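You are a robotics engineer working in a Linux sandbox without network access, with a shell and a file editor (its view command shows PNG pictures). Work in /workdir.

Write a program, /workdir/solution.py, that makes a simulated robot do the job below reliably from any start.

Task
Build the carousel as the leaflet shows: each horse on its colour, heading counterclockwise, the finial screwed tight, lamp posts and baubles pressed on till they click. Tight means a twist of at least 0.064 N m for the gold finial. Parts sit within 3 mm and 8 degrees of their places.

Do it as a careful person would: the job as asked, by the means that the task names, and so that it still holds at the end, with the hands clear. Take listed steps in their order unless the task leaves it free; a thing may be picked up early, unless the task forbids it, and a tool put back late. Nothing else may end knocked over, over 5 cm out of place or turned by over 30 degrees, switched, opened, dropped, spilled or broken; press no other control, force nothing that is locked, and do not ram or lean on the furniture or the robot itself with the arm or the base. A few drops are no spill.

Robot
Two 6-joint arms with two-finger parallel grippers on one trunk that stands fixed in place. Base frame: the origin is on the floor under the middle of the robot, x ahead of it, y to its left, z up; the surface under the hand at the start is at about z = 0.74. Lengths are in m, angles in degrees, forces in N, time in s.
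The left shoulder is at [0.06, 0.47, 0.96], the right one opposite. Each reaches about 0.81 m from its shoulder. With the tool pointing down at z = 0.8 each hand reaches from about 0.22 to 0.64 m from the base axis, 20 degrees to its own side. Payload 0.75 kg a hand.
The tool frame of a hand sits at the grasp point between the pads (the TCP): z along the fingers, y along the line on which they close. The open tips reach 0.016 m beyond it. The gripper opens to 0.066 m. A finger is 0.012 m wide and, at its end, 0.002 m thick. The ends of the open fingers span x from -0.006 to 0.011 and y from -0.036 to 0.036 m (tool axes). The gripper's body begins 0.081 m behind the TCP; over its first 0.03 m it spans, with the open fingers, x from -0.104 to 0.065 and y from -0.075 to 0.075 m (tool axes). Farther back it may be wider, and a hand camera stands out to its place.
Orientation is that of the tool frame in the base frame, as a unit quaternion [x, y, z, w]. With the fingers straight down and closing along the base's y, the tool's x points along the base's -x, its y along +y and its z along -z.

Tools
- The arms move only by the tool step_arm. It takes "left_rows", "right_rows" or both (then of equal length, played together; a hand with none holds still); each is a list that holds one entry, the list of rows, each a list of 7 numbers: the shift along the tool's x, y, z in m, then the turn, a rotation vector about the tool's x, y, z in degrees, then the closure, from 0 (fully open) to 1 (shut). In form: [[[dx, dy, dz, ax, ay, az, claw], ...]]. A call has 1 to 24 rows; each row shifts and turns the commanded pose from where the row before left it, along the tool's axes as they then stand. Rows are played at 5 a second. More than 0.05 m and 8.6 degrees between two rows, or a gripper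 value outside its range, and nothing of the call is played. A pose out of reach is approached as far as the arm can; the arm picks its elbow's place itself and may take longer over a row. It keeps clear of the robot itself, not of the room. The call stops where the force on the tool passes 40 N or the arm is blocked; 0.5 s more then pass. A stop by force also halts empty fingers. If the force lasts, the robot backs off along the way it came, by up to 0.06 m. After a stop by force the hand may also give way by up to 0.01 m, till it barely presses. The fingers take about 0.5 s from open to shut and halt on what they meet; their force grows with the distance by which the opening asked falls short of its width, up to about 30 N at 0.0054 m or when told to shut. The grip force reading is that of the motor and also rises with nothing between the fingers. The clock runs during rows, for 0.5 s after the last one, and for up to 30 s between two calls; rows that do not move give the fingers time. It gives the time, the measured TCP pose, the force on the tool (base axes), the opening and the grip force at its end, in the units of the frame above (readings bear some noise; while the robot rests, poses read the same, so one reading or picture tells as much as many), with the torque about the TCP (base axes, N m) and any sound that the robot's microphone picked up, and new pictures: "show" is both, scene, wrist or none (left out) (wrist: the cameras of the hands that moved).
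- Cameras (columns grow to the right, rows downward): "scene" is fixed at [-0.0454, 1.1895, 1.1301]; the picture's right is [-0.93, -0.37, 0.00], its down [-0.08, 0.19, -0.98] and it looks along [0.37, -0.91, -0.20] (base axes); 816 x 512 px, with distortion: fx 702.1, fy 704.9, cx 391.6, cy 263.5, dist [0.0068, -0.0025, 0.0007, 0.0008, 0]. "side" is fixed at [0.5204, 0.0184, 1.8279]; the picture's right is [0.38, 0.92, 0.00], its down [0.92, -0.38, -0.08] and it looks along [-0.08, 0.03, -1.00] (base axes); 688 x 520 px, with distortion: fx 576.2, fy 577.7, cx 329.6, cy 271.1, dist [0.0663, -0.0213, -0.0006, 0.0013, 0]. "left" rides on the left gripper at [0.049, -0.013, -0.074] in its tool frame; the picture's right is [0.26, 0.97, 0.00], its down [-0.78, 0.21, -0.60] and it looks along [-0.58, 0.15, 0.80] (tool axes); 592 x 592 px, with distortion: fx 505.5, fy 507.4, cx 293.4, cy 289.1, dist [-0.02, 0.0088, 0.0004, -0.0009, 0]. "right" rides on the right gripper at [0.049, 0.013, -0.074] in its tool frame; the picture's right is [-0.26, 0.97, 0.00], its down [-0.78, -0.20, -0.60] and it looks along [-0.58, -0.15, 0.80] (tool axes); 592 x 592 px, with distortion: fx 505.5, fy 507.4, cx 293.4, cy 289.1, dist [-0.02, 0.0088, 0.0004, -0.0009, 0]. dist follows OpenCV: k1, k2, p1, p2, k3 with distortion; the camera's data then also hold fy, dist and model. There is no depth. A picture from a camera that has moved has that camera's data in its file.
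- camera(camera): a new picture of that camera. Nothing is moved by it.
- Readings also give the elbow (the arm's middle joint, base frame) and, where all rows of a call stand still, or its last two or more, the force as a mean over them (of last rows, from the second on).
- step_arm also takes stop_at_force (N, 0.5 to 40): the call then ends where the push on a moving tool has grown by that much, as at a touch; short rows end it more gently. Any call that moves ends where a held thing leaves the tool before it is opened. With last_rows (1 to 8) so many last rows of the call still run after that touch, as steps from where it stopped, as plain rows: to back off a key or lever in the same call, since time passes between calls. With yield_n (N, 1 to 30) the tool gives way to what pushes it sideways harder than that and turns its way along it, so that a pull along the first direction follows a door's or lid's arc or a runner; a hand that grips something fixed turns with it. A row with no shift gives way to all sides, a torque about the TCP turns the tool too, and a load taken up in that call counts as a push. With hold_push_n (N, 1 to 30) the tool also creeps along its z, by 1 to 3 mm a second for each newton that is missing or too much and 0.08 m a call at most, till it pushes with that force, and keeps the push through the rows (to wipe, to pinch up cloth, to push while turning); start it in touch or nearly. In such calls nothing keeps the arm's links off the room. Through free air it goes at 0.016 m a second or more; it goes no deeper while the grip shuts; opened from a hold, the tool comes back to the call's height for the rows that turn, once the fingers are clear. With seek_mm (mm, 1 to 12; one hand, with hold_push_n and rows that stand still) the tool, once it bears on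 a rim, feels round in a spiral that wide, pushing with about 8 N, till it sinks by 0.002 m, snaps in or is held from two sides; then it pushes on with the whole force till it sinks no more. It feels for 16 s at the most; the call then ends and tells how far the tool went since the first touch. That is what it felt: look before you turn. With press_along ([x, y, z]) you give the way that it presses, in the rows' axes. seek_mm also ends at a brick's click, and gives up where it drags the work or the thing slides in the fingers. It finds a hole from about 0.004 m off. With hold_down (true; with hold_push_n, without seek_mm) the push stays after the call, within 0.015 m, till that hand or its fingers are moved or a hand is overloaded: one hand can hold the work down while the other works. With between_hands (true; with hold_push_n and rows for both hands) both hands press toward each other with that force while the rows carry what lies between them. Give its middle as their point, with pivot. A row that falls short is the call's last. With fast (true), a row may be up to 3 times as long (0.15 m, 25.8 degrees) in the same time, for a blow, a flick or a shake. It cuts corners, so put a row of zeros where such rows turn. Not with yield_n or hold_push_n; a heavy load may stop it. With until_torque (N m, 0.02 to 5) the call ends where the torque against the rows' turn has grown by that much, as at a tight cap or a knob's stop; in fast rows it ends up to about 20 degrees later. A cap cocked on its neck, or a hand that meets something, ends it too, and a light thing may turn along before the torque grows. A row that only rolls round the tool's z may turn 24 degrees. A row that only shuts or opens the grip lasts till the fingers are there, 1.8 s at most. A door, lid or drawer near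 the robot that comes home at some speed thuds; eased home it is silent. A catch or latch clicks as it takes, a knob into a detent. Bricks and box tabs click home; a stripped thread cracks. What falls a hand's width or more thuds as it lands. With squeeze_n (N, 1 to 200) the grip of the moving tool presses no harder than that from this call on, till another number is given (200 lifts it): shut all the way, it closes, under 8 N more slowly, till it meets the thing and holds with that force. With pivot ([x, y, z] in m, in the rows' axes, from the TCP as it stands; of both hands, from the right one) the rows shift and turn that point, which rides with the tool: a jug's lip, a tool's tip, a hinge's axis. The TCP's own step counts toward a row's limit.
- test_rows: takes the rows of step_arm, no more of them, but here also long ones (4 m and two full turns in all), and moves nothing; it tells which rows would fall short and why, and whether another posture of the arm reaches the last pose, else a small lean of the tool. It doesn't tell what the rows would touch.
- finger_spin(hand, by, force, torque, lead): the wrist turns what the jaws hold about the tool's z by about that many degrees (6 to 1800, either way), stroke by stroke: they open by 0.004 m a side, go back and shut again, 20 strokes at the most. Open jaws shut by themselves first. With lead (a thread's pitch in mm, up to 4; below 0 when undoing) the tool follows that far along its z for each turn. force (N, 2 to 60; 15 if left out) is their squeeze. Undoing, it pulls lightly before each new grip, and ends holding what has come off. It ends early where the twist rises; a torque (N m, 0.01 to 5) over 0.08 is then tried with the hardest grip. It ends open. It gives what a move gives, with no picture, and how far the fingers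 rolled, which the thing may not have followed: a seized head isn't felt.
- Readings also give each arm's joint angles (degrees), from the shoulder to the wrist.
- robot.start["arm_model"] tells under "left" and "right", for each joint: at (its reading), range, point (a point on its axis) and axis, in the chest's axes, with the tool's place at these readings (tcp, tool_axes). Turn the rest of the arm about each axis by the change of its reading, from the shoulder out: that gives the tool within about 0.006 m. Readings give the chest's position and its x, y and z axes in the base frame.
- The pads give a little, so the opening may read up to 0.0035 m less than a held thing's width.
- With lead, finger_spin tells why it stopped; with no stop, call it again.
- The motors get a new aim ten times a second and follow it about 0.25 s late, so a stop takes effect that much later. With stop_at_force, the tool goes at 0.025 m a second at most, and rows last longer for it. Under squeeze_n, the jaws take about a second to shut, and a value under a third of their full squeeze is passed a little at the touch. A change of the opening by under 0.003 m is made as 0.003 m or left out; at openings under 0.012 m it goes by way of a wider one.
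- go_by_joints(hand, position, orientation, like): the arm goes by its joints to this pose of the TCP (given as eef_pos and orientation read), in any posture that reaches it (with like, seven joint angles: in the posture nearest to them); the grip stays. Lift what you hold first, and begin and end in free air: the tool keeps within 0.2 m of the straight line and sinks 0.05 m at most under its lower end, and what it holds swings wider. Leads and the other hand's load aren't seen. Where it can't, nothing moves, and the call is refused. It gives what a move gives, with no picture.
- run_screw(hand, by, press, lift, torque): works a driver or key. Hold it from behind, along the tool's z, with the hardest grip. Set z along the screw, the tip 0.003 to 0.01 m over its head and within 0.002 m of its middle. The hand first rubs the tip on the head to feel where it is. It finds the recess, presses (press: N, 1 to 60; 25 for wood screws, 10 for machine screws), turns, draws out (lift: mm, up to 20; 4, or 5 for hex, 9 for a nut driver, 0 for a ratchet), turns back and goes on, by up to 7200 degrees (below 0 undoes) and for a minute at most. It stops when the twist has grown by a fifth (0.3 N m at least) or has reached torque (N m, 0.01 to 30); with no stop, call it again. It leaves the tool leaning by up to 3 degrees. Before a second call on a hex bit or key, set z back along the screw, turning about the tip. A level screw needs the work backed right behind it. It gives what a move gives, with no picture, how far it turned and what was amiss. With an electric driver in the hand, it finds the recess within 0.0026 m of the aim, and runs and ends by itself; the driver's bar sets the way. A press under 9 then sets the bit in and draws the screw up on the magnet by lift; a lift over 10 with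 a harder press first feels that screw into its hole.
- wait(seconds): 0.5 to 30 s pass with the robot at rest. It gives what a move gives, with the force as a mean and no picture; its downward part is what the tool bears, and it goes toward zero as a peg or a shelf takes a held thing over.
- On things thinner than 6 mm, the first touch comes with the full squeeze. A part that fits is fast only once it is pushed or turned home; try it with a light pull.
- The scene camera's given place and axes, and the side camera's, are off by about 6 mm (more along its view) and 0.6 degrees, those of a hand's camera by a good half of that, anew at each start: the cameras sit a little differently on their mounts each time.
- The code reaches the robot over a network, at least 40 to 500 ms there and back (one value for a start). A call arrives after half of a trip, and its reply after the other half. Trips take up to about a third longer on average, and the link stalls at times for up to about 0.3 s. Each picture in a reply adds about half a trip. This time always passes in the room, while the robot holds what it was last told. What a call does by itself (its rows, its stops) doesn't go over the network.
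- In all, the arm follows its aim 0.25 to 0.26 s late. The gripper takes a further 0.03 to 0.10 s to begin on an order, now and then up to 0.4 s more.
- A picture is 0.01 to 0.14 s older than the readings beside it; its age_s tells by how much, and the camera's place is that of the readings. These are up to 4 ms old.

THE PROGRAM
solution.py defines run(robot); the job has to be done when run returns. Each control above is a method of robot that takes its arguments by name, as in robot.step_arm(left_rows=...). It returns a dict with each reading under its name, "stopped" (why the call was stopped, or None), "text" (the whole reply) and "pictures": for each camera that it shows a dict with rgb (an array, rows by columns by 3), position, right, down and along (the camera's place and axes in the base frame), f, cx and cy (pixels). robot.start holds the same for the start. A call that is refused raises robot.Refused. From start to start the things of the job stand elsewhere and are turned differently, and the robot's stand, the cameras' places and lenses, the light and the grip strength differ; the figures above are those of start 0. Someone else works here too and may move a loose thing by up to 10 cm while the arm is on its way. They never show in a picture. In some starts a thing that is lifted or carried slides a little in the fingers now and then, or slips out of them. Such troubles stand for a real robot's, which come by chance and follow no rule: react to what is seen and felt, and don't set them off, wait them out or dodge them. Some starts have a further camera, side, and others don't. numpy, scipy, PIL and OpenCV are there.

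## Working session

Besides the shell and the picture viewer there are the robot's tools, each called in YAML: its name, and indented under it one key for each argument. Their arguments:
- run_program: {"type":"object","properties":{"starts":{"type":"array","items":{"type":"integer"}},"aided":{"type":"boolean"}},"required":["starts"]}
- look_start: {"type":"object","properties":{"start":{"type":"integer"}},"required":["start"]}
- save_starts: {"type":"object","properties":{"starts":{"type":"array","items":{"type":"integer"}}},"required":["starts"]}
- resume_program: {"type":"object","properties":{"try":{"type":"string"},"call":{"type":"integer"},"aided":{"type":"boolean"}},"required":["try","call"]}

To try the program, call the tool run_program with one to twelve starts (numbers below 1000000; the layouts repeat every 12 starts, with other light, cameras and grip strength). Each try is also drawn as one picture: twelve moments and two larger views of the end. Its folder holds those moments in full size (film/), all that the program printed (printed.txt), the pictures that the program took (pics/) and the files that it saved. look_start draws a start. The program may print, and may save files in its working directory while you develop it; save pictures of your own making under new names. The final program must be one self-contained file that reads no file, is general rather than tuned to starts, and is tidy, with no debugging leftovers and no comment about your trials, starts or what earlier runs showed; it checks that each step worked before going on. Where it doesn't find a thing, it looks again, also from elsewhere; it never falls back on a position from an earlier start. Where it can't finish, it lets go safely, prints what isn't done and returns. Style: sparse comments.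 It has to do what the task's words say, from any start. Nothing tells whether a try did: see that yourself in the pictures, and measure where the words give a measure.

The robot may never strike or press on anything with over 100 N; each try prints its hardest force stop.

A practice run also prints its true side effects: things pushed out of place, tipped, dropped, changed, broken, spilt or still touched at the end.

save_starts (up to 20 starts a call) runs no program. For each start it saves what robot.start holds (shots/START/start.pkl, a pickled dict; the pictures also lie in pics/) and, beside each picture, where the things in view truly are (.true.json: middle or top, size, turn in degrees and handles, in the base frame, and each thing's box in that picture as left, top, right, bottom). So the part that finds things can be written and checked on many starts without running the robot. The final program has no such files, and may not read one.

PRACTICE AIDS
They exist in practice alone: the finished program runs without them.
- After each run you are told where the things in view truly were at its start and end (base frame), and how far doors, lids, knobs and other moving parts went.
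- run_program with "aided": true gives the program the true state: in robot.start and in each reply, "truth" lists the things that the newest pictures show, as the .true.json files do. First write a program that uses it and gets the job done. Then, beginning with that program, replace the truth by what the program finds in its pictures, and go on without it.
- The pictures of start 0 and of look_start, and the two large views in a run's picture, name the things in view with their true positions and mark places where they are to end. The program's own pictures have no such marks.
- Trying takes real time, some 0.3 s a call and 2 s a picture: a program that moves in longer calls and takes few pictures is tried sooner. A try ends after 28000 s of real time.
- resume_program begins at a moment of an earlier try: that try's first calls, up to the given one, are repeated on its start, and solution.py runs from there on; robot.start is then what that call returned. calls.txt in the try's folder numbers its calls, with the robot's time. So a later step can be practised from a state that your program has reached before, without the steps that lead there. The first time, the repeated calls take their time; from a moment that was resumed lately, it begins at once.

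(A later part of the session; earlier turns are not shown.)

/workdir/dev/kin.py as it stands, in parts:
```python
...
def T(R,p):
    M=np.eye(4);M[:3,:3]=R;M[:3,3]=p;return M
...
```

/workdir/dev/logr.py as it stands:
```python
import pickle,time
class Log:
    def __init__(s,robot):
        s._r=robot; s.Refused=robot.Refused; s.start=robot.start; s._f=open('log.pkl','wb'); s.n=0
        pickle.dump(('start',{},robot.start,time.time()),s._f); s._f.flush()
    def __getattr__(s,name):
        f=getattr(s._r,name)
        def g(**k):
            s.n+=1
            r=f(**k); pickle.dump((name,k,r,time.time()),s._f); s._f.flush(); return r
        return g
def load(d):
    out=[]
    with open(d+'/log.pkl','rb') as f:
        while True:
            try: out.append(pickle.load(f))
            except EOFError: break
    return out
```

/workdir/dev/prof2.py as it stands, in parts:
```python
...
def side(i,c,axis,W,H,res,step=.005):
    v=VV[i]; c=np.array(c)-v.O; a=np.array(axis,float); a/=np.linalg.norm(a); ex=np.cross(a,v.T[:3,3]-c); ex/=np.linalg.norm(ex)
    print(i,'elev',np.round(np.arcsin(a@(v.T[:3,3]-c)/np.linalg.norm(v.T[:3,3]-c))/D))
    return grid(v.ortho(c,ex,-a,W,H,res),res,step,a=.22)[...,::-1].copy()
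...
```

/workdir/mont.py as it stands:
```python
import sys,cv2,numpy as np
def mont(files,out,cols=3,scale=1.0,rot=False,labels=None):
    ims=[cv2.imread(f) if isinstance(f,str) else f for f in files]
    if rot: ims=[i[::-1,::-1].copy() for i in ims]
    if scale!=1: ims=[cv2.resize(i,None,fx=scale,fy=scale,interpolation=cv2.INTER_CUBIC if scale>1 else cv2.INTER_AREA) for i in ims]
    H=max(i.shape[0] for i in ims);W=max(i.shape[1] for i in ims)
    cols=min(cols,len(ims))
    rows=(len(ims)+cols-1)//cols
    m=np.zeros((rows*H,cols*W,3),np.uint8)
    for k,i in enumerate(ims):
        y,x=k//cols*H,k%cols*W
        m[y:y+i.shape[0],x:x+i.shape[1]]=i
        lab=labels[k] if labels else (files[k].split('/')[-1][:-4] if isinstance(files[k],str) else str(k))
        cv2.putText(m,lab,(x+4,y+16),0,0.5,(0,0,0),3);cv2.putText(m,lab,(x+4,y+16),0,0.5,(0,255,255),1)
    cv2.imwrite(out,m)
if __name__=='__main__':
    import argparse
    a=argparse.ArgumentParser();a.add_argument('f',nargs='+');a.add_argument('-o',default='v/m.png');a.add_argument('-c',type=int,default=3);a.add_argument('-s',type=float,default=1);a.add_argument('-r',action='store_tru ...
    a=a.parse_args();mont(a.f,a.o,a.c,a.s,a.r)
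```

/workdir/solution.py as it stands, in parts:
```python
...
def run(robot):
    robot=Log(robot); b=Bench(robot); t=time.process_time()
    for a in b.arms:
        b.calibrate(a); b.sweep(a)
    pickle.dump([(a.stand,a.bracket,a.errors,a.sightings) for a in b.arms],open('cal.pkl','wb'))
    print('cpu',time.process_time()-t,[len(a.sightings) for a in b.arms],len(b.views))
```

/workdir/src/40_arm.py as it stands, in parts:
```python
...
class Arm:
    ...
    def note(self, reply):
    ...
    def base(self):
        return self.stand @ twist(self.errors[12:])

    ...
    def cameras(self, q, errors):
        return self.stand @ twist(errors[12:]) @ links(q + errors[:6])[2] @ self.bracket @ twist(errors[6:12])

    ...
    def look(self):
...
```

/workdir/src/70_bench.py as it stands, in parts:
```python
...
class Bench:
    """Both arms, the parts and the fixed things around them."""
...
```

run_program:
  starts: [0,1,2,3,4,5,6,7,8,9,10,11]
  aided: true

```text
start 0: the program ran to its end; ended at 129 s after 76 calls; force stops 0; side effects: none; picture: runs/010_start0/film.png
truly, at the start (base frame, m): pink horse middle [0.371, -0.019, 0.784], turned 127.0 degrees; teal horse middle [0.383, 0.048, 0.784], turned -172.0 degrees; purple horse middle [0.53, -0.045, 0.789], turned -90.0 degrees; white horse middle [0.31, -0.138, 0.784], turned 173.0 degrees; lower column middle [0.474, -0.33, 0.765], turned -93.0 degrees; upper column middle [0.53, -0.195, 0.797], turned -90.0 degrees; striped canopy middle [0.39, 0.314, 0.772], turned -11.0 degrees; lamp post middle [0.653, -0.068, 0.753], turned -6.0 degrees; lamp post middle [0.578, -0.094, 0.759], turned -20.0 degrees; lamp post middle [0.605, 0.199, 0.759], turned -74.0 degrees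; lamp post middle [0.578, -0.155, 0.759], turned 57.0 degrees; gold finial middle [0.404, 0.19, 0.752], turned 78.0 degrees; purple bauble middle [0.572, 0.396, 0.76], turned 142.0 degrees; purple bauble middle [0.627, 0.343, 0.763], turned -90.0 degrees; purple bauble middle [0.629, 0.073, 0.76], turned -143.0 degrees; purple bauble middle [0.666, 0.113, 0.748], turned -91.0 degrees
truly, at the end (base frame, m): pink horse middle [0.371, -0.019, 0.784], turned 127.0 degrees; teal horse middle [0.383, 0.048, 0.784], turned -172.0 degrees; purple horse middle [0.53, -0.045, 0.789], turned -90.0 degrees; white horse middle [0.31, -0.138, 0.784], turned 173.0 degrees; lower column middle [0.474, -0.33, 0.765], turned -93.0 degrees; upper column middle [0.53, -0.195, 0.797], turned -90.0 degrees; striped canopy middle [0.39, 0.314, 0.772], turned -11.0 degrees; lamp post middle [0.653, -0.068, 0.753], turned -6.0 degrees; lamp post middle [0.578, -0.094, 0.759], turned -20.0 degrees; lamp post middle [0.605, 0.199, 0.759], turned -74.0 degrees; lamp post middle [0.578, -0.155, 0.759], turned 57.0 degrees; gold finial middle [0.404, 0.19, 0.752], turned 78.0 degrees; purple bauble middle [0.572, 0.396, 0.76], turned 142.0 degrees; purple bauble middle [0.627, 0.343, 0.763], turned -90.0 degrees; purple bauble middle [0.629, 0.073, 0.76], turned -143.0 degrees; purple bauble middle [0.666, 0.113, 0.748], turned -91.0 degrees
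cpu 13.868710994999999 [10, 10] 36

start 1: the program ran to its end; ended at 138 s after 77 calls; force stops 0; side effects: none; picture: runs/010_start1/film.png
truly, at the start (base frame, m): pink horse middle [0.318, -0.239, 0.784], turned -108.0 degrees; teal horse middle [0.355, -0.107, 0.784], turned 8.0 degrees; purple horse middle [0.53, -0.245, 0.789], turned -90.0 degrees; white horse middle [0.325, -0.159, 0.784], turned -109.0 degrees; lower column middle [0.462, -0.452, 0.765], turned -54.0 degrees; upper column middle [0.355, -0.412, 0.757], turned -67.0 degrees; striped canopy middle [0.427, 0.092, 0.775], turned 3.0 degrees; lamp post middle [0.629, -0.318, 0.759], turned -18.0 degrees; lamp post middle [0.676, -0.306, 0.747], turned 38.0 degrees; lamp post middle [0.642, -0.192, 0.759], turned 58.0 degrees; lamp post middle [0.606, -0.402, 0.759], turned -65.0 degrees; gold finial middle [0.498, 0.212, 0.764], turned -125.0 degrees; purple bauble middle [0.565, 0.167, 0.76], turned 21.0 degrees; purple bauble middle [0.629, 0.172, 0.76], turned 72.0 degrees; purple bauble middle [0.638, -0.081, 0.76], turned -20.0 degrees; purple bauble middle [0.602, 0.09, 0.76], turned -58.0 degrees
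truly, at the end (base frame, m): pink horse middle [0.318, -0.239, 0.784], turned -108.0 degrees; teal horse middle [0.355, -0.107, 0.784], turned 8.0 degrees; purple horse middle [0.53, -0.245, 0.789], turned -90.0 degrees; white horse middle [0.325, -0.159, 0.784], turned -109.0 degrees; lower column middle [0.462, -0.452, 0.765], turned -54.0 degrees; upper column middle [0.355, -0.412, 0.757], turned -67.0 degrees; striped canopy middle [0.427, 0.092, 0.775], turned 3.0 degrees; lamp post middle [0.629, -0.318, 0.759], turned -18.0 degrees; lamp post middle [0.676, -0.306, 0.747], turned 38.0 degrees; lamp post middle [0.642, -0.192, 0.759], turned 58.0 degrees; lamp post middle [0.606, -0.402, 0.759], turned -65.0 degrees; gold finial middle [0.498, 0.212, 0.764], turned -125.0 degrees; purple bauble middle [0.565, 0.167, 0.76], turned 21.0 degrees; purple bauble middle [0.629, 0.172, 0.76], turned 72.0 degrees; purple bauble middle [0.638, -0.081, 0.76], turned -20.0 degrees; purple bauble middle [0.602, 0.09, 0.76], turned -58.0 degrees
cpu 12.695465754 [10, 10] 36

start 2: the program ran to its end; ended at 124 s after 77 calls; force stops 0; side effects: none; picture: runs/010_start2/film.png
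truly, at the start (base frame, m): pink horse middle [0.345, -0.15, 0.784], turned 109.0 degrees; teal horse middle [0.322, -0.049, 0.784], turned -11.0 degrees; purple horse middle [0.358, 0.06, 0.784], turned 22.0 degrees; white horse middle [0.38, 0.003, 0.784], turned -103.0 degrees; lower column middle [0.37, -0.184, 0.757], turned 96.0 degrees; upper column middle [0.53, -0.195, 0.797], turned -90.0 degrees; striped canopy middle [0.51, 0.28, 0.775], turned -90.0 degrees; lamp post middle [0.644, 0.205, 0.759], turned -1.0 degrees; lamp post middle [0.62, -0.033, 0.759], turned -63.0 degrees; lamp post middle [0.558, -0.124, 0.759], turned 64.0 degrees; lamp post middle [0.655, -0.138, 0.753], turned -15.0 degrees; gold finial middle [0.389, 0.24, 0.752], turned -166.0 degrees; purple bauble middle [0.6, 0.386, 0.76], turned -147.0 degrees; purple bauble middle [0.627, 0.343, 0.763], turned -90.0 degrees; purple bauble middle [0.649, 0.311, 0.76], turned -89.0 degrees; purple bauble middle [0.627, 0.239, 0.763], turned -90.0 degrees
truly, at the end (base frame, m): pink horse middle [0.345, -0.15, 0.784], turned 109.0 degrees; teal horse middle [0.322, -0.049, 0.784], turned -11.0 degrees; purple horse middle [0.358, 0.06, 0.784], turned 22.0 degrees; white horse middle [0.38, 0.003, 0.784], turned -103.0 degrees; lower column middle [0.37, -0.184, 0.757], turned 96.0 degrees; upper column middle [0.53, -0.195, 0.797], turned -90.0 degrees; striped canopy middle [0.51, 0.28, 0.775], turned -90.0 degrees; lamp post middle [0.644, 0.205, 0.759], turned -1.0 degrees; lamp post middle [0.62, -0.033, 0.759], turned -63.0 degrees; lamp post middle [0.558, -0.124, 0.759], turned 64.0 degrees; lamp post middle [0.655, -0.138, 0.753], turned -15.0 degrees; gold finial middle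 [0.389, 0.24, 0.752], turned -166.0 degrees; purple bauble middle [0.6, 0.386, 0.76], turned -147.0 degrees; purple bauble middle [0.627, 0.343, 0.763], turned -90.0 degrees; purple bauble middle [0.649, 0.311, 0.76], turned -89.0 degrees; purple bauble middle [0.627, 0.239, 0.763], turned -90.0 degrees
cpu 13.85633032 [10, 10] 36

start 3: the program ran to its end; ended at 153 s after 77 calls; force stops 0; side effects: none; picture: runs/010_start3/film.png
truly, at the start (base frame, m): pink horse middle [0.465, -0.33, 0.789], turned -90.0 degrees; teal horse middle [0.367, -0.179, 0.784], turned -165.0 degrees; purple horse middle [0.357, -0.128, 0.784], turned -171.0 degrees; white horse middle [0.53, -0.33, 0.789], turned -90.0 degrees; lower column middle [0.448, -0.455, 0.765], turned 107.0 degrees; upper column middle [0.329, -0.313, 0.792], turned -138.0 degrees; striped canopy middle [0.468, 0.081, 0.775], turned 105.0 degrees; lamp post middle [0.664, -0.267, 0.747], turned -12.0 degrees; lamp post middle [0.636, -0.108, 0.759], turned 29.0 degrees; lamp post middle [0.642, -0.144, 0.757], turned 25.0 degrees; lamp post middle [0.653, -0.39, 0.755], turned -14.0 degrees; gold finial middle [0.536, 0.221, 0.764], turned -2.0 degrees; purple bauble middle [0.569, 0.195, 0.76], turned -167.0 degrees; purple bauble middle [0.627, 0.184, 0.76], turned -134.0 degrees; purple bauble middle [0.593, 0.114, 0.76], turned -75.0 degrees; purple bauble middle [0.59, -0.201, 0.76], turned -106.0 degrees
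truly, at the end (base frame, m): pink horse middle [0.465, -0.33, 0.789], turned -90.0 degrees; teal horse middle [0.367, -0.179, 0.784], turned -165.0 degrees; purple horse middle [0.357, -0.128, 0.784], turned -171.0 degrees; white horse middle [0.53, -0.33, 0.789], turned -90.0 degrees; lower column middle [0.448, -0.455, 0.765], turned 107.0 degrees; upper column middle [0.329, -0.313, 0.792], turned -138.0 degrees; striped canopy middle [0.468, 0.081, 0.775], turned 105.0 degrees; lamp post middle [0.664, -0.267, 0.747], turned -12.0 degrees; lamp post middle [0.636, -0.108, 0.759], turned 29.0 degrees; lamp post middle [0.642, -0.144, 0.757], turned 25.0 degrees; lamp post middle [0.653, -0.39, 0.755], turned -14.0 degrees; gold finial middle [0.536, 0.221, 0.764], turned -2.0 degrees; purple bauble middle [0.569, 0.195, 0.76], turned -167.0 degrees; purple bauble middle [0.627, 0.184, 0.76], turned -134.0 degrees; purple bauble middle [0.593, 0.114, 0.76], turned -75.0 degrees; purple bauble middle [0.59, -0.201, 0.76], turned -106.0 degrees
cpu 13.387531368000001 [10, 10] 36

start 4: the program ran to its end; ended at 128 s after 78 calls; force stops 0; side effects: none; picture: runs/010_start4/film.png
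truly, at the start (base frame, m): pink horse middle [0.403, -0.268, 0.784], turned 68.0 degrees; teal horse middle [0.465, -0.145, 0.789], turned -90.0 degrees; purple horse middle [0.53, -0.145, 0.789], turned -90.0 degrees; white horse middle [0.53, -0.23, 0.789], turned -90.0 degrees; lower column middle [0.329, -0.373, 0.765], turned -146.0 degrees; upper column middle [0.341, -0.063, 0.792], turned 151.0 degrees; striped canopy middle [0.51, 0.18, 0.775], turned -90.0 degrees; lamp post middle [0.656, -0.185, 0.753], turned -60.0 degrees; lamp post middle [0.625, -0.068, 0.759], turned -22.0 degrees; lamp post middle [0.64, -0.222, 0.759], turned -74.0 degrees; lamp post middle [0.615, -0.302, 0.759], turned -3.0 degrees; gold finial middle [0.475, 0.308, 0.764], turned -32.0 degrees; purple bauble middle [0.611, 0.281, 0.76], turned 17.0 degrees; purple bauble middle [0.564, 0.297, 0.76], turned 66.0 degrees; purple bauble middle [0.682, 0.232, 0.748], turned 82.0 degrees; purple bauble middle [0.637, 0.094, 0.76], turned -37.0 degrees
truly, at the end (base frame, m): pink horse middle [0.403, -0.268, 0.784], turned 68.0 degrees; teal horse middle [0.465, -0.145, 0.789], turned -90.0 degrees; purple horse middle [0.53, -0.145, 0.789], turned -90.0 degrees; white horse middle [0.53, -0.23, 0.789], turned -90.0 degrees; lower column middle [0.329, -0.373, 0.765], turned -146.0 degrees; upper column middle [0.341, -0.063, 0.792], turned 151.0 degrees; striped canopy middle [0.51, 0.18, 0.775], turned -90.0 degrees; lamp post middle [0.656, -0.185, 0.753], turned -60.0 degrees; lamp post middle [0.625, -0.068, 0.759], turned -22.0 degrees; lamp post middle [0.64, -0.222, 0.759], turned -74.0 degrees; lamp post middle [0.615, -0.302, 0.759], turned -3.0 degrees; gold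 finial middle [0.475, 0.308, 0.764], turned -32.0 degrees; purple bauble middle [0.611, 0.281, 0.76], turned 17.0 degrees; purple bauble middle [0.564, 0.297, 0.76], turned 66.0 degrees; purple bauble middle [0.682, 0.232, 0.748], turned 82.0 degrees; purple bauble middle [0.637, 0.094, 0.76], turned -37.0 degrees
cpu 13.063646978 [10, 10] 36

start 5: the program ran to its end; ended at 127 s after 79 calls; force stops 0; side effects: none; picture: runs/010_start5/film.png
truly, at the start (base frame, m): pink horse middle [0.465, -0.23, 0.789], turned -90.0 degrees; teal horse middle [0.357, 0.0, 0.784], turned 0.0 degrees; purple horse middle [0.402, -0.081, 0.784], turned -87.0 degrees; white horse middle [0.53, -0.23, 0.789], turned -90.0 degrees; lower column middle [0.414, -0.408, 0.765], turned 160.0 degrees; upper column middle [0.342, -0.184, 0.757], turned 81.0 degrees; striped canopy middle [0.422, 0.226, 0.775], turned 16.0 degrees; lamp post middle [0.566, -0.174, 0.759], turned 9.0 degrees; lamp post middle [0.662, -0.084, 0.747], turned 0.0 degrees; lamp post middle [0.667, -0.178, 0.747], turned -28.0 degrees; lamp post middle [0.59, -0.267, 0.759], turned -14.0 degrees; gold finial middle [0.511, 0.344, 0.749], turned -162.0 degrees; purple bauble middle [0.601, 0.297, 0.76], turned 120.0 degrees; purple bauble middle [0.626, 0.233, 0.76], turned -10.0 degrees; purple bauble middle [0.631, 0.013, 0.76], turned -102.0 degrees; purple bauble middle [0.671, 0.133, 0.748], turned 112.0 degrees
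truly, at the end (base frame, m): pink horse middle [0.465, -0.23, 0.789], turned -90.0 degrees; teal horse middle [0.357, 0.0, 0.784], turned 0.0 degrees; purple horse middle [0.402, -0.081, 0.784], turned -87.0 degrees; white horse middle [0.53, -0.23, 0.789], turned -90.0 degrees; lower column middle [0.414, -0.408, 0.765], turned 160.0 degrees; upper column middle [0.342, -0.184, 0.757], turned 81.0 degrees; striped canopy middle [0.422, 0.226, 0.775], turned 16.0 degrees; lamp post middle [0.566, -0.174, 0.759], turned 9.0 degrees; lamp post middle [0.662, -0.084, 0.747], turned 0.0 degrees; lamp post middle [0.667, -0.178, 0.747], turned -28.0 degrees; lamp post middle [0.59, -0.267, 0.759], turned -14.0 degrees; gold finial middle [0.511, 0.344, 0.749], turned -162.0 degrees; purple bauble middle [0.601, 0.297, 0.76], turned 120.0 degrees; purple bauble middle [0.626, 0.233, 0.76], turned -10.0 degrees; purple bauble middle [0.631, 0.013, 0.76], turned -102.0 degrees; purple bauble middle [0.671, 0.133, 0.748], turned 112.0 degrees
cpu 13.528760416 [10, 10] 36

start 6: the program ran to its end; ended at 132 s after 79 calls; force stops 0; side effects: none; picture: runs/010_start6/film.png
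truly, at the start (base frame, m): pink horse middle [0.357, -0.256, 0.784], turned -129.0 degrees; teal horse middle [0.353, -0.022, 0.784], turned 3.0 degrees; purple horse middle [0.405, -0.149, 0.784], turned -46.0 degrees; white horse middle [0.343, -0.086, 0.784], turned -165.0 degrees; lower column middle [0.451, -0.403, 0.765], turned 129.0 degrees; upper column middle [0.53, -0.295, 0.797], turned -90.0 degrees; striped canopy middle [0.396, 0.218, 0.772], turned -94.0 degrees; lamp post middle [0.644, 0.066, 0.759], turned -47.0 degrees; lamp post middle [0.592, -0.216, 0.759], turned -76.0 degrees; lamp post middle [0.559, -0.217, 0.759], turned -43.0 degrees; lamp post middle [0.635, -0.3, 0.759], turned -29.0 degrees; gold finial middle [0.509, 0.359, 0.752], turned -173.0 degrees; purple bauble middle [0.627, 0.295, 0.763], turned -90.0 degrees; purple bauble middle [0.591, 0.278, 0.76], turned -4.0 degrees; purple bauble middle [0.662, 0.105, 0.748], turned 35.0 degrees; purple bauble middle [0.623, -0.149, 0.76], turned 114.0 degrees
truly, at the end (base frame, m): pink horse middle [0.357, -0.256, 0.784], turned -129.0 degrees; teal horse middle [0.353, -0.022, 0.784], turned 3.0 degrees; purple horse middle [0.405, -0.149, 0.784], turned -46.0 degrees; white horse middle [0.343, -0.086, 0.784], turned -165.0 degrees; lower column middle [0.451, -0.403, 0.765], turned 129.0 degrees; upper column middle [0.53, -0.295, 0.797], turned -90.0 degrees; striped canopy middle [0.396, 0.218, 0.772], turned -94.0 degrees; lamp post middle [0.644, 0.066, 0.759], turned -47.0 degrees; lamp post middle [0.592, -0.216, 0.759], turned -76.0 degrees; lamp post middle [0.559, -0.217, 0.759], turned -43.0 degrees; lamp post middle [0.635, -0.3, 0.759], turned -29.0 degrees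; gold finial middle [0.509, 0.359, 0.752], turned -173.0 degrees; purple bauble middle [0.627, 0.295, 0.763], turned -90.0 degrees; purple bauble middle [0.591, 0.278, 0.76], turned -4.0 degrees; purple bauble middle [0.662, 0.105, 0.748], turned 35.0 degrees; purple bauble middle [0.623, -0.149, 0.76], turned 114.0 degrees
cpu 12.827518874999999 [10, 10] 36

start 7: the program ran to its end; ended at 137 s after 77 calls; force stops 0; side effects: none; picture: runs/010_start7/film.png
truly, at the start (base frame, m): pink horse middle [0.411, -0.026, 0.784], turned 45.0 degrees; teal horse middle [0.412, 0.04, 0.784], turned 43.0 degrees; purple horse middle [0.406, -0.172, 0.784], turned -7.0 degrees; white horse middle [0.403, -0.133, 0.784], turned -170.0 degrees; lower column middle [0.47, -0.279, 0.765], turned 88.0 degrees; upper column middle [0.53, -0.195, 0.797], turned -90.0 degrees; striped canopy middle [0.447, 0.307, 0.775], turned 107.0 degrees; lamp post middle [0.601, -0.048, 0.759], turned -144.0 degrees; lamp post middle [0.565, -0.089, 0.759], turned -65.0 degrees; lamp post middle [0.622, -0.085, 0.759], turned -26.0 degrees; lamp post middle [0.634, -0.186, 0.759], turned 68.0 degrees; gold finial middle [0.552, 0.473, 0.749], turned 177.0 degrees; purple bauble middle [0.598, 0.362, 0.76], turned -37.0 degrees; purple bauble middle [0.583, 0.398, 0.76], turned -165.0 degrees; purple bauble middle [0.637, -0.044, 0.76], turned 77.0 degrees; purple bauble middle [0.571, 0.288, 0.76], turned -107.0 degrees
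truly, at the end (base frame, m): pink horse middle [0.411, -0.026, 0.784], turned 45.0 degrees; teal horse middle [0.412, 0.04, 0.784], turned 43.0 degrees; purple horse middle [0.406, -0.172, 0.784], turned -7.0 degrees; white horse middle [0.403, -0.133, 0.784], turned -170.0 degrees; lower column middle [0.47, -0.279, 0.765], turned 88.0 degrees; upper column middle [0.53, -0.195, 0.797], turned -90.0 degrees; striped canopy middle [0.447, 0.307, 0.775], turned 107.0 degrees; lamp post middle [0.601, -0.048, 0.759], turned -144.0 degrees; lamp post middle [0.565, -0.089, 0.759], turned -65.0 degrees; lamp post middle [0.622, -0.085, 0.759], turned -26.0 degrees; lamp post middle [0.634, -0.186, 0.759], turned 68.0 degrees; gold finial middle [0.552, 0.473, 0.749], turned 177.0 degrees; purple bauble middle [0.598, 0.362, 0.76], turned -37.0 degrees; purple bauble middle [0.583, 0.398, 0.76], turned -165.0 degrees; purple bauble middle [0.637, -0.044, 0.76], turned 77.0 degrees; purple bauble middle [0.571, 0.288, 0.76], turned -107.0 degrees
cpu 13.891279373 [10, 10] 36

start 8: the program ran to its end; ended at 129 s after 78 calls; force stops 0; side effects: none; picture: runs/010_start8/film.png
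truly, at the start (base frame, m): pink horse middle [0.333, -0.226, 0.784], turned 164.0 degrees; teal horse middle [0.346, -0.063, 0.784], turned -31.0 degrees; purple horse middle [0.292, -0.125, 0.784], turned 37.0 degrees; white horse middle [0.53, -0.23, 0.789], turned -90.0 degrees; lower column middle [0.401, -0.328, 0.765], turned 119.0 degrees; upper column middle [0.53, -0.295, 0.797], turned -90.0 degrees; striped canopy middle [0.51, 0.18, 0.775], turned -90.0 degrees; lamp post middle [0.557, -0.162, 0.759], turned 9.0 degrees; lamp post middle [0.663, -0.085, 0.753], turned 29.0 degrees; lamp post middle [0.635, -0.199, 0.759], turned 4.0 degrees; lamp post middle [0.573, -0.277, 0.759], turned 59.0 degrees; gold finial middle [0.51, 0.295, 0.769], turned -90.0 degrees; purple bauble middle [0.593, 0.289, 0.76], turned 138.0 degrees; purple bauble middle [0.659, 0.24, 0.751], turned 18.0 degrees; purple bauble middle [0.662, 0.075, 0.748], turned 81.0 degrees; purple bauble middle [0.575, -0.11, 0.76], turned 162.0 degrees
truly, at the end (base frame, m): pink horse middle [0.333, -0.226, 0.784], turned 164.0 degrees; teal horse middle [0.346, -0.063, 0.784], turned -31.0 degrees; purple horse middle [0.292, -0.125, 0.784], turned 37.0 degrees; white horse middle [0.53, -0.23, 0.789], turned -90.0 degrees; lower column middle [0.401, -0.328, 0.765], turned 119.0 degrees; upper column middle [0.53, -0.295, 0.797], turned -90.0 degrees; striped canopy middle [0.51, 0.18, 0.775], turned -90.0 degrees; lamp post middle [0.557, -0.162, 0.759], turned 9.0 degrees; lamp post middle [0.663, -0.085, 0.753], turned 29.0 degrees; lamp post middle [0.635, -0.199, 0.759], turned 4.0 degrees; lamp post middle [0.573, -0.277, 0.759], turned 59.0 degrees; gold finial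 middle [0.51, 0.295, 0.769], turned -90.0 degrees; purple bauble middle [0.593, 0.289, 0.76], turned 138.0 degrees; purple bauble middle [0.659, 0.24, 0.751], turned 18.0 degrees; purple bauble middle [0.662, 0.075, 0.748], turned 81.0 degrees; purple bauble middle [0.575, -0.11, 0.76], turned 162.0 degrees
cpu 13.174981064999999 [10, 10] 36

start 9: the program ran to its end; ended at 127 s after 76 calls; force stops 0; side effects: none; picture: runs/010_start9/film.png
truly, at the start (base frame, m): pink horse middle [0.386, -0.015, 0.784], turned 70.0 degrees; teal horse middle [0.465, -0.145, 0.789], turned -90.0 degrees; purple horse middle [0.342, -0.16, 0.784], turned 114.0 degrees; white horse middle [0.53, -0.23, 0.789], turned -90.0 degrees; lower column middle [0.431, -0.381, 0.757], turned -5.0 degrees; upper column middle [0.53, -0.295, 0.797], turned -90.0 degrees; striped canopy middle [0.406, 0.203, 0.773], turned 93.0 degrees; lamp post middle [0.577, 0.113, 0.759], turned 35.0 degrees; lamp post middle [0.555, -0.183, 0.759], turned 83.0 degrees; lamp post middle [0.651, -0.153, 0.755], turned 6.0 degrees; lamp post middle [0.558, -0.255, 0.759], turned -55.0 degrees; gold finial middle [0.41, 0.088, 0.749], turned 105.0 degrees; purple bauble middle [0.584, 0.232, 0.76], turned -172.0 degrees; purple bauble middle [0.634, 0.276, 0.76], turned -100.0 degrees; purple bauble middle [0.642, 0.027, 0.76], turned -60.0 degrees; purple bauble middle [0.585, -0.125, 0.76], turned 156.0 degrees
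truly, at the end (base frame, m): pink horse middle [0.386, -0.015, 0.784], turned 70.0 degrees; teal horse middle [0.465, -0.145, 0.789], turned -90.0 degrees; purple horse middle [0.342, -0.16, 0.784], turned 114.0 degrees; white horse middle [0.53, -0.23, 0.789], turned -90.0 degrees; lower column middle [0.431, -0.381, 0.757], turned -5.0 degrees; upper column middle [0.53, -0.295, 0.797], turned -90.0 degrees; striped canopy middle [0.406, 0.203, 0.773], turned 93.0 degrees; lamp post middle [0.577, 0.113, 0.759], turned 35.0 degrees; lamp post middle [0.555, -0.183, 0.759], turned 83.0 degrees; lamp post middle [0.651, -0.153, 0.755], turned 6.0 degrees; lamp post middle [0.558, -0.255, 0.759], turned -55.0 degrees; gold finial middle [0.41, 0.088, 0.749], turned 105.0 degrees; purple bauble middle [0.584, 0.232, 0.76], turned -172.0 degrees; purple bauble middle [0.634, 0.276, 0.76], turned -100.0 degrees; purple bauble middle [0.642, 0.027, 0.76], turned -60.0 degrees; purple bauble middle [0.585, -0.125, 0.76], turned 156.0 degrees
cpu 13.159603123 [10, 10] 36

start 10: the program ran to its end; ended at 131 s after 77 calls; force stops 0; side effects: none; picture: runs/010_start10/film.png
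truly, at the start (base frame, m): pink horse middle [0.465, -0.33, 0.789], turned -90.0 degrees; teal horse middle [0.353, -0.358, 0.784], turned -132.0 degrees; purple horse middle [0.53, -0.245, 0.789], turned -90.0 degrees; white horse middle [0.409, -0.142, 0.784], turned -89.0 degrees; lower column middle [0.335, -0.426, 0.765], turned 145.0 degrees; upper column middle [0.33, -0.144, 0.792], turned -158.0 degrees; striped canopy middle [0.51, 0.08, 0.775], turned -90.0 degrees; lamp post middle [0.645, -0.139, 0.759], turned -38.0 degrees; lamp post middle [0.635, -0.051, 0.759], turned 67.0 degrees; lamp post middle [0.597, -0.205, 0.759], turned -11.0 degrees; lamp post middle [0.625, -0.373, 0.759], turned -20.0 degrees; gold finial middle [0.462, 0.202, 0.764], turned 78.0 degrees; purple bauble middle [0.598, 0.19, 0.76], turned -122.0 degrees; purple bauble middle [0.612, 0.152, 0.76], turned -23.0 degrees; purple bauble middle [0.677, 0.144, 0.748], turned -25.0 degrees; purple bauble middle [0.674, -0.213, 0.748], turned 178.0 degrees
truly, at the end (base frame, m): pink horse middle [0.465, -0.33, 0.789], turned -90.0 degrees; teal horse middle [0.353, -0.358, 0.784], turned -132.0 degrees; purple horse middle [0.53, -0.245, 0.789], turned -90.0 degrees; white horse middle [0.409, -0.142, 0.784], turned -89.0 degrees; lower column middle [0.335, -0.426, 0.765], turned 145.0 degrees; upper column middle [0.33, -0.144, 0.792], turned -158.0 degrees; striped canopy middle [0.51, 0.08, 0.775], turned -90.0 degrees; lamp post middle [0.645, -0.139, 0.759], turned -38.0 degrees; lamp post middle [0.635, -0.051, 0.759], turned 67.0 degrees; lamp post middle [0.597, -0.205, 0.759], turned -11.0 degrees; lamp post middle [0.625, -0.373, 0.759], turned -20.0 degrees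; gold finial middle [0.462, 0.202, 0.764], turned 78.0 degrees; purple bauble middle [0.598, 0.19, 0.76], turned -122.0 degrees; purple bauble middle [0.612, 0.152, 0.76], turned -23.0 degrees; purple bauble middle [0.677, 0.144, 0.748], turned -25.0 degrees; purple bauble middle [0.674, -0.213, 0.748], turned 178.0 degrees
cpu 13.528744798 [10, 10] 36

start 11: the program ran to its end; ended at 141 s after 77 calls; force stops 0; side effects: none; picture: runs/010_start11/film.png
truly, at the start (base frame, m): pink horse middle [0.465, -0.33, 0.789], turned -90.0 degrees; teal horse middle [0.405, -0.218, 0.784], turned -37.0 degrees; purple horse middle [0.365, -0.373, 0.784], turned -63.0 degrees; white horse middle [0.53, -0.33, 0.789], turned -90.0 degrees; lower column middle [0.472, -0.478, 0.765], turned -68.0 degrees; upper column middle [0.338, -0.098, 0.757], turned -109.0 degrees; striped canopy middle [0.51, 0.08, 0.775], turned -90.0 degrees; lamp post middle [0.571, -0.21, 0.759], turned -52.0 degrees; lamp post middle [0.569, -0.243, 0.759], turned 79.0 degrees; lamp post middle [0.612, -0.221, 0.759], turned 12.0 degrees; lamp post middle [0.608, -0.394, 0.759], turned -60.0 degrees; gold finial middle [0.547, 0.258, 0.757], turned 91.0 degrees; purple bauble middle [0.606, 0.209, 0.76], turned -130.0 degrees; purple bauble middle [0.612, 0.151, 0.76], turned -35.0 degrees; purple bauble middle [0.639, -0.063, 0.76], turned -92.0 degrees; purple bauble middle [0.641, -0.14, 0.76], turned 56.0 degrees
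truly, at the end (base frame, m): pink horse middle [0.465, -0.33, 0.789], turned -90.0 degrees; teal horse middle [0.405, -0.218, 0.784], turned -37.0 degrees; purple horse middle [0.365, -0.373, 0.784], turned -63.0 degrees; white horse middle [0.53, -0.33, 0.789], turned -90.0 degrees; lower column middle [0.472, -0.478, 0.765], turned -68.0 degrees; upper column middle [0.338, -0.098, 0.757], turned -109.0 degrees; striped canopy middle [0.51, 0.08, 0.775], turned -90.0 degrees; lamp post middle [0.571, -0.21, 0.759], turned -52.0 degrees; lamp post middle [0.569, -0.243, 0.759], turned 79.0 degrees; lamp post middle [0.612, -0.221, 0.759], turned 12.0 degrees; lamp post middle [0.608, -0.394, 0.759], turned -60.0 degrees; gold finial middle [0.547, 0.258, 0.757], turned 91.0 degrees; purple bauble middle [0.606, 0.209, 0.76], turned -130.0 degrees; purple bauble middle [0.612, 0.151, 0.76], turned -35.0 degrees; purple bauble middle [0.639, -0.063, 0.76], turned -92.0 degrees; purple bauble middle [0.641, -0.14, 0.76], turned 56.0 degrees
cpu 13.600930429 [10, 10] 36
```

```bash
cd /workdir; cd dev; cat > replay.py <<'EOF'
from lib import *
Y0={0:.1,2:.1,7:.1,1:-.1,3:-.1,10:-.1,11:-.1}
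class R: pass
def bench(run,keep=lambda i:True,calls=None):
    d='/workdir/runs/'+run; L=load(d); r=R(); r.start=L[0][2]; b=Bench(r); b.layout=int(run.split('start')[1])%12; b.O=np.array([.525,Y0.get(b.layout,0),.79]); T={}
    for a,c in zip(b.arms,pickle.load(open(d+'/cal.pkl','rb'))): a.stand,a.bracket,a.errors,a.sightings=c
    i=0
    for n,l in enumerate(L[1:],1):
        for t in l[2].get('truth',[]) or []: T[t['name'],tuple(t['centre'])]=t
        for a in b.arms:
            if a.side in l[2].get('pictures',{}) and 'time_s' in l[2]:
                if keep(i) and (calls is None or n in calls):
                    a.note(l[2]); a.rest=lambda **k:None; v=a.look(); v.call=n; b.views.append(v)
                i+=1
    b.truth=[dict(t,c=np.array(t['centre'])-b.O) for t in T.values()]; b.log=L if calls is not None else None
    return b
EOF
cat > t9.py <<'EOF'
from replay import *
for s in range(12):
    d=f'../runs/010_start{s}'; r=R(); r.start=pickle.load(open(d+'/log.pkl','rb'))[2]; b=Bench(r)
    for a,c in zip(b.arms,pickle.load(open(d+'/cal.pkl','rb'))):
        a.stand,a.bracket,a.errors,a.sightings=c; qs,cams,W=(np.array(v) for v in zip(*a.sightings)); g=gap(cams,a.cameras(qs,a.errors))
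        print(s,a.side[0],'chi',np.sqrt(((W@g[...,None])**2).mean()).round(2),'j',(a.errors[:6]/DEG).round(1),'m',(a.errors[6:9]/MM).round(1),(a.errors[9:12]/DEG).round(1),'sh',((a.base[:3,3]+[.525,Y0.get(s,0),.79]-a.shoulder[:3,3])/MM).round(1))
EOF
python3 t9.py; ls -la --time-style=full-iso ../runs/010_start*/log.pkl | cut -c24-60; head -3 ../runs/010_start0/calls.txt
```

```text
0 l chi 0.39 j [ 0.2  0.6  0.2 -1.4  1.2 -0.7] m [ 1.3  1.6 -0.4] [-0.  0. -0.] sh [4.8 1.7 0.3]
0 r chi 0.74 j [ 0.4  0.  -0.3 -3.2  2.2  2.6] m [-0.3  3.6  1.1] [ 0.  -0.1 -0. ] sh [5.9 1.8 1.2]
1 l chi 0.69 j [ 0.  -0.1  0.1 -0.3  1.6  1. ] m [1.  0.7 1.1] [-0.   0.1  0.1] sh [ 5.9  1.  -0.3]
1 r chi 0.66 j [ 0.1 -0.1 -0.2 -0.6 -2.   0.7] m [ 2.3  3.  -1.8] [-0.2  0.2  0.2] sh [-8.2 -0.3  0.3]
2 l chi 0.57 j [-0.5  0.3  0.2  3.5 -1.  -1.6] m [2.4 4.6 3.5] [-0.1  0.1  0. ] sh [-2.4 -2.4 -0.1]
2 r chi 0.49 j [-0.7  0.4 -0.1  5.   1.  -1.8] m [ 3.9 -3.4  0.1] [-0.2  0.1 -0. ] sh [ 2.4 -4.5  0.2]
3 l chi 1.28 j [-3.7  0.1 -0.  -3.5  3.9 -3.7] m [1.5 0.9 0.1] [-0.2 -0.  -0.1] sh [13.1  4.9 -1.7]
3 r chi 0.51 j [ 0.2  0.1  0.  -1.4  0.2 -1. ] m [-2.4 -1.1  3.5] [-0.  -0.2 -0.1] sh [1.  0.9 0. ]
4 l chi 0.59 j [ 0.5 -0.3 -0.1 -3.9  0.6  0.9] m [2.9 0.7 2. ] [0.1 0.2 0.2] sh [ 1.7  3.7 -1.4]
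4 r chi 0.52 j [ 0.2  0.1 -0.  -1.9  2.  -3.2] m [ 0.2 -0.1  3.5] [ 0.1  0.1 -0. ] sh [ 6.6  1.7 -0.2]
5 l chi 0.48 j [ 0.   0.5 -0.3 -0.4 -1.6 -0. ] m [-0.6  0.9  3.4] [0.2 0.1 0.1] sh [-6.6  1.2 -0.2]
5 r chi 0.5 j [-0.2  0.2  0.3  1.4 -0.3  1.1] m [ 0.3 -1.5  0.9] [ 0.3 -0.   0. ] sh [ 0.2 -1.3  0.1]
6 l chi 0.67 j [-3.8  0.2  0.3 -2.3 -0.  -4.8] m [ 4.1  7.5 -0.6] [-0.2  0.  -0.2] sh [ 1.8  3.2 -0.3]
6 r chi 0.48 j [-0.2  0.4  0.2  1.1 -0.3 -1.1] m [-1.1  0.  -6.2] [0.2 0.1 0. ] sh [-0.1 -0.9  0.3]
7 l chi 0.41 j [ 0.2  0.1 -0.4 -1.3 -0.5 -3. ] m [ 8.1 -0.5  0. ] [-0.5  0.3 -0. ] sh [-3.8  0.7 -0.8]
7 r chi 0.4 j [ 0.3  0.  -0.2 -2.2  1.5 -0.2] m [ 0.3 -0.1 -1.7] [-0.3  0.3  0.2] sh [ 3.2  2.4 -1.4]
8 l chi 0.66 j [ 0.2 -0.3 -0.3 -1.3 -2.2 -1.9] m [ 3.1 -1.9 -0.8] [ 0.3 -0.1 -0.2] sh [-9.5  1.1 -0.8]
8 r chi 0.52 j [ 0.2 -0.1  0.2 -1.9  1.7 -2.4] m [-0.4  1.3 -4.6] [0.3 0.1 0. ] sh [6.6 1.7 0.1]
9 l chi 0.71 j [ 0.2  0.4  0.1 -1.6  0.9 -1.6] m [-0.5  1.7  5.7] [-0.2  0.2  0.1] sh [ 3.9  1.7 -1.1]
9 r chi 0.51 j [ 0.1  0.3  0.6 -0.4 -1.2  2. ] m [-0.4  0.2  9.9] [-0.4 -0.2 -0.1] sh [-1.6  0.6 -0.5]
10 l chi 0.45 j [-0.   0.4 -0.2  0.2  0.7  2.3] m [ 0.9 -1.3  3. ] [0.  0.  0.1] sh [ 0.9 -0.7 -2. ]
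10 r chi 0.54 j [-0.2  0.1  0.1  1.5 -0.6 -3.1] m [-4.3  1.   5.1] [0.1 0.1 0.1] sh [-1.4 -1.2 -0.1]
11 l chi 0.34 j [-0.3  0.1 -0.3  2.1 -0.2 -4. ] m [0.1 0.6 5. ] [-0.2  0.1 -0.1] sh [-2.  -0.9 -1.5]
11 r chi 0.48 j [-0.   0.1 -0.2  0.2  1.  -3.4] m [0.7 2.6 0.2] [-0.1 -0.2 -0.2] sh [ 2.1 -0.1 -0.5]
t 42620593 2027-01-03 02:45:40.703913
t 42624482 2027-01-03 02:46:12.903912
t 42624407 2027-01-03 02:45:42.087913
t 42624775 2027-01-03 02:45:52.251913
t 42624382 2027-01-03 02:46:23.499912
t 42624204 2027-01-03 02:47:00.087910
t 42628484 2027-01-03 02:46:05.110920
t 42632477 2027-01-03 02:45:43.475913
t 42632375 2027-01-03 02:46:41.243911
t 42624483 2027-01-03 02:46:13.291912
t 42628639 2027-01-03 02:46:35.627911
t 42620715 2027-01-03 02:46:05.063912
1 2.2 s go_by_joints
2 4.9 s go_by_joints
3 5.8 s step_arm
```

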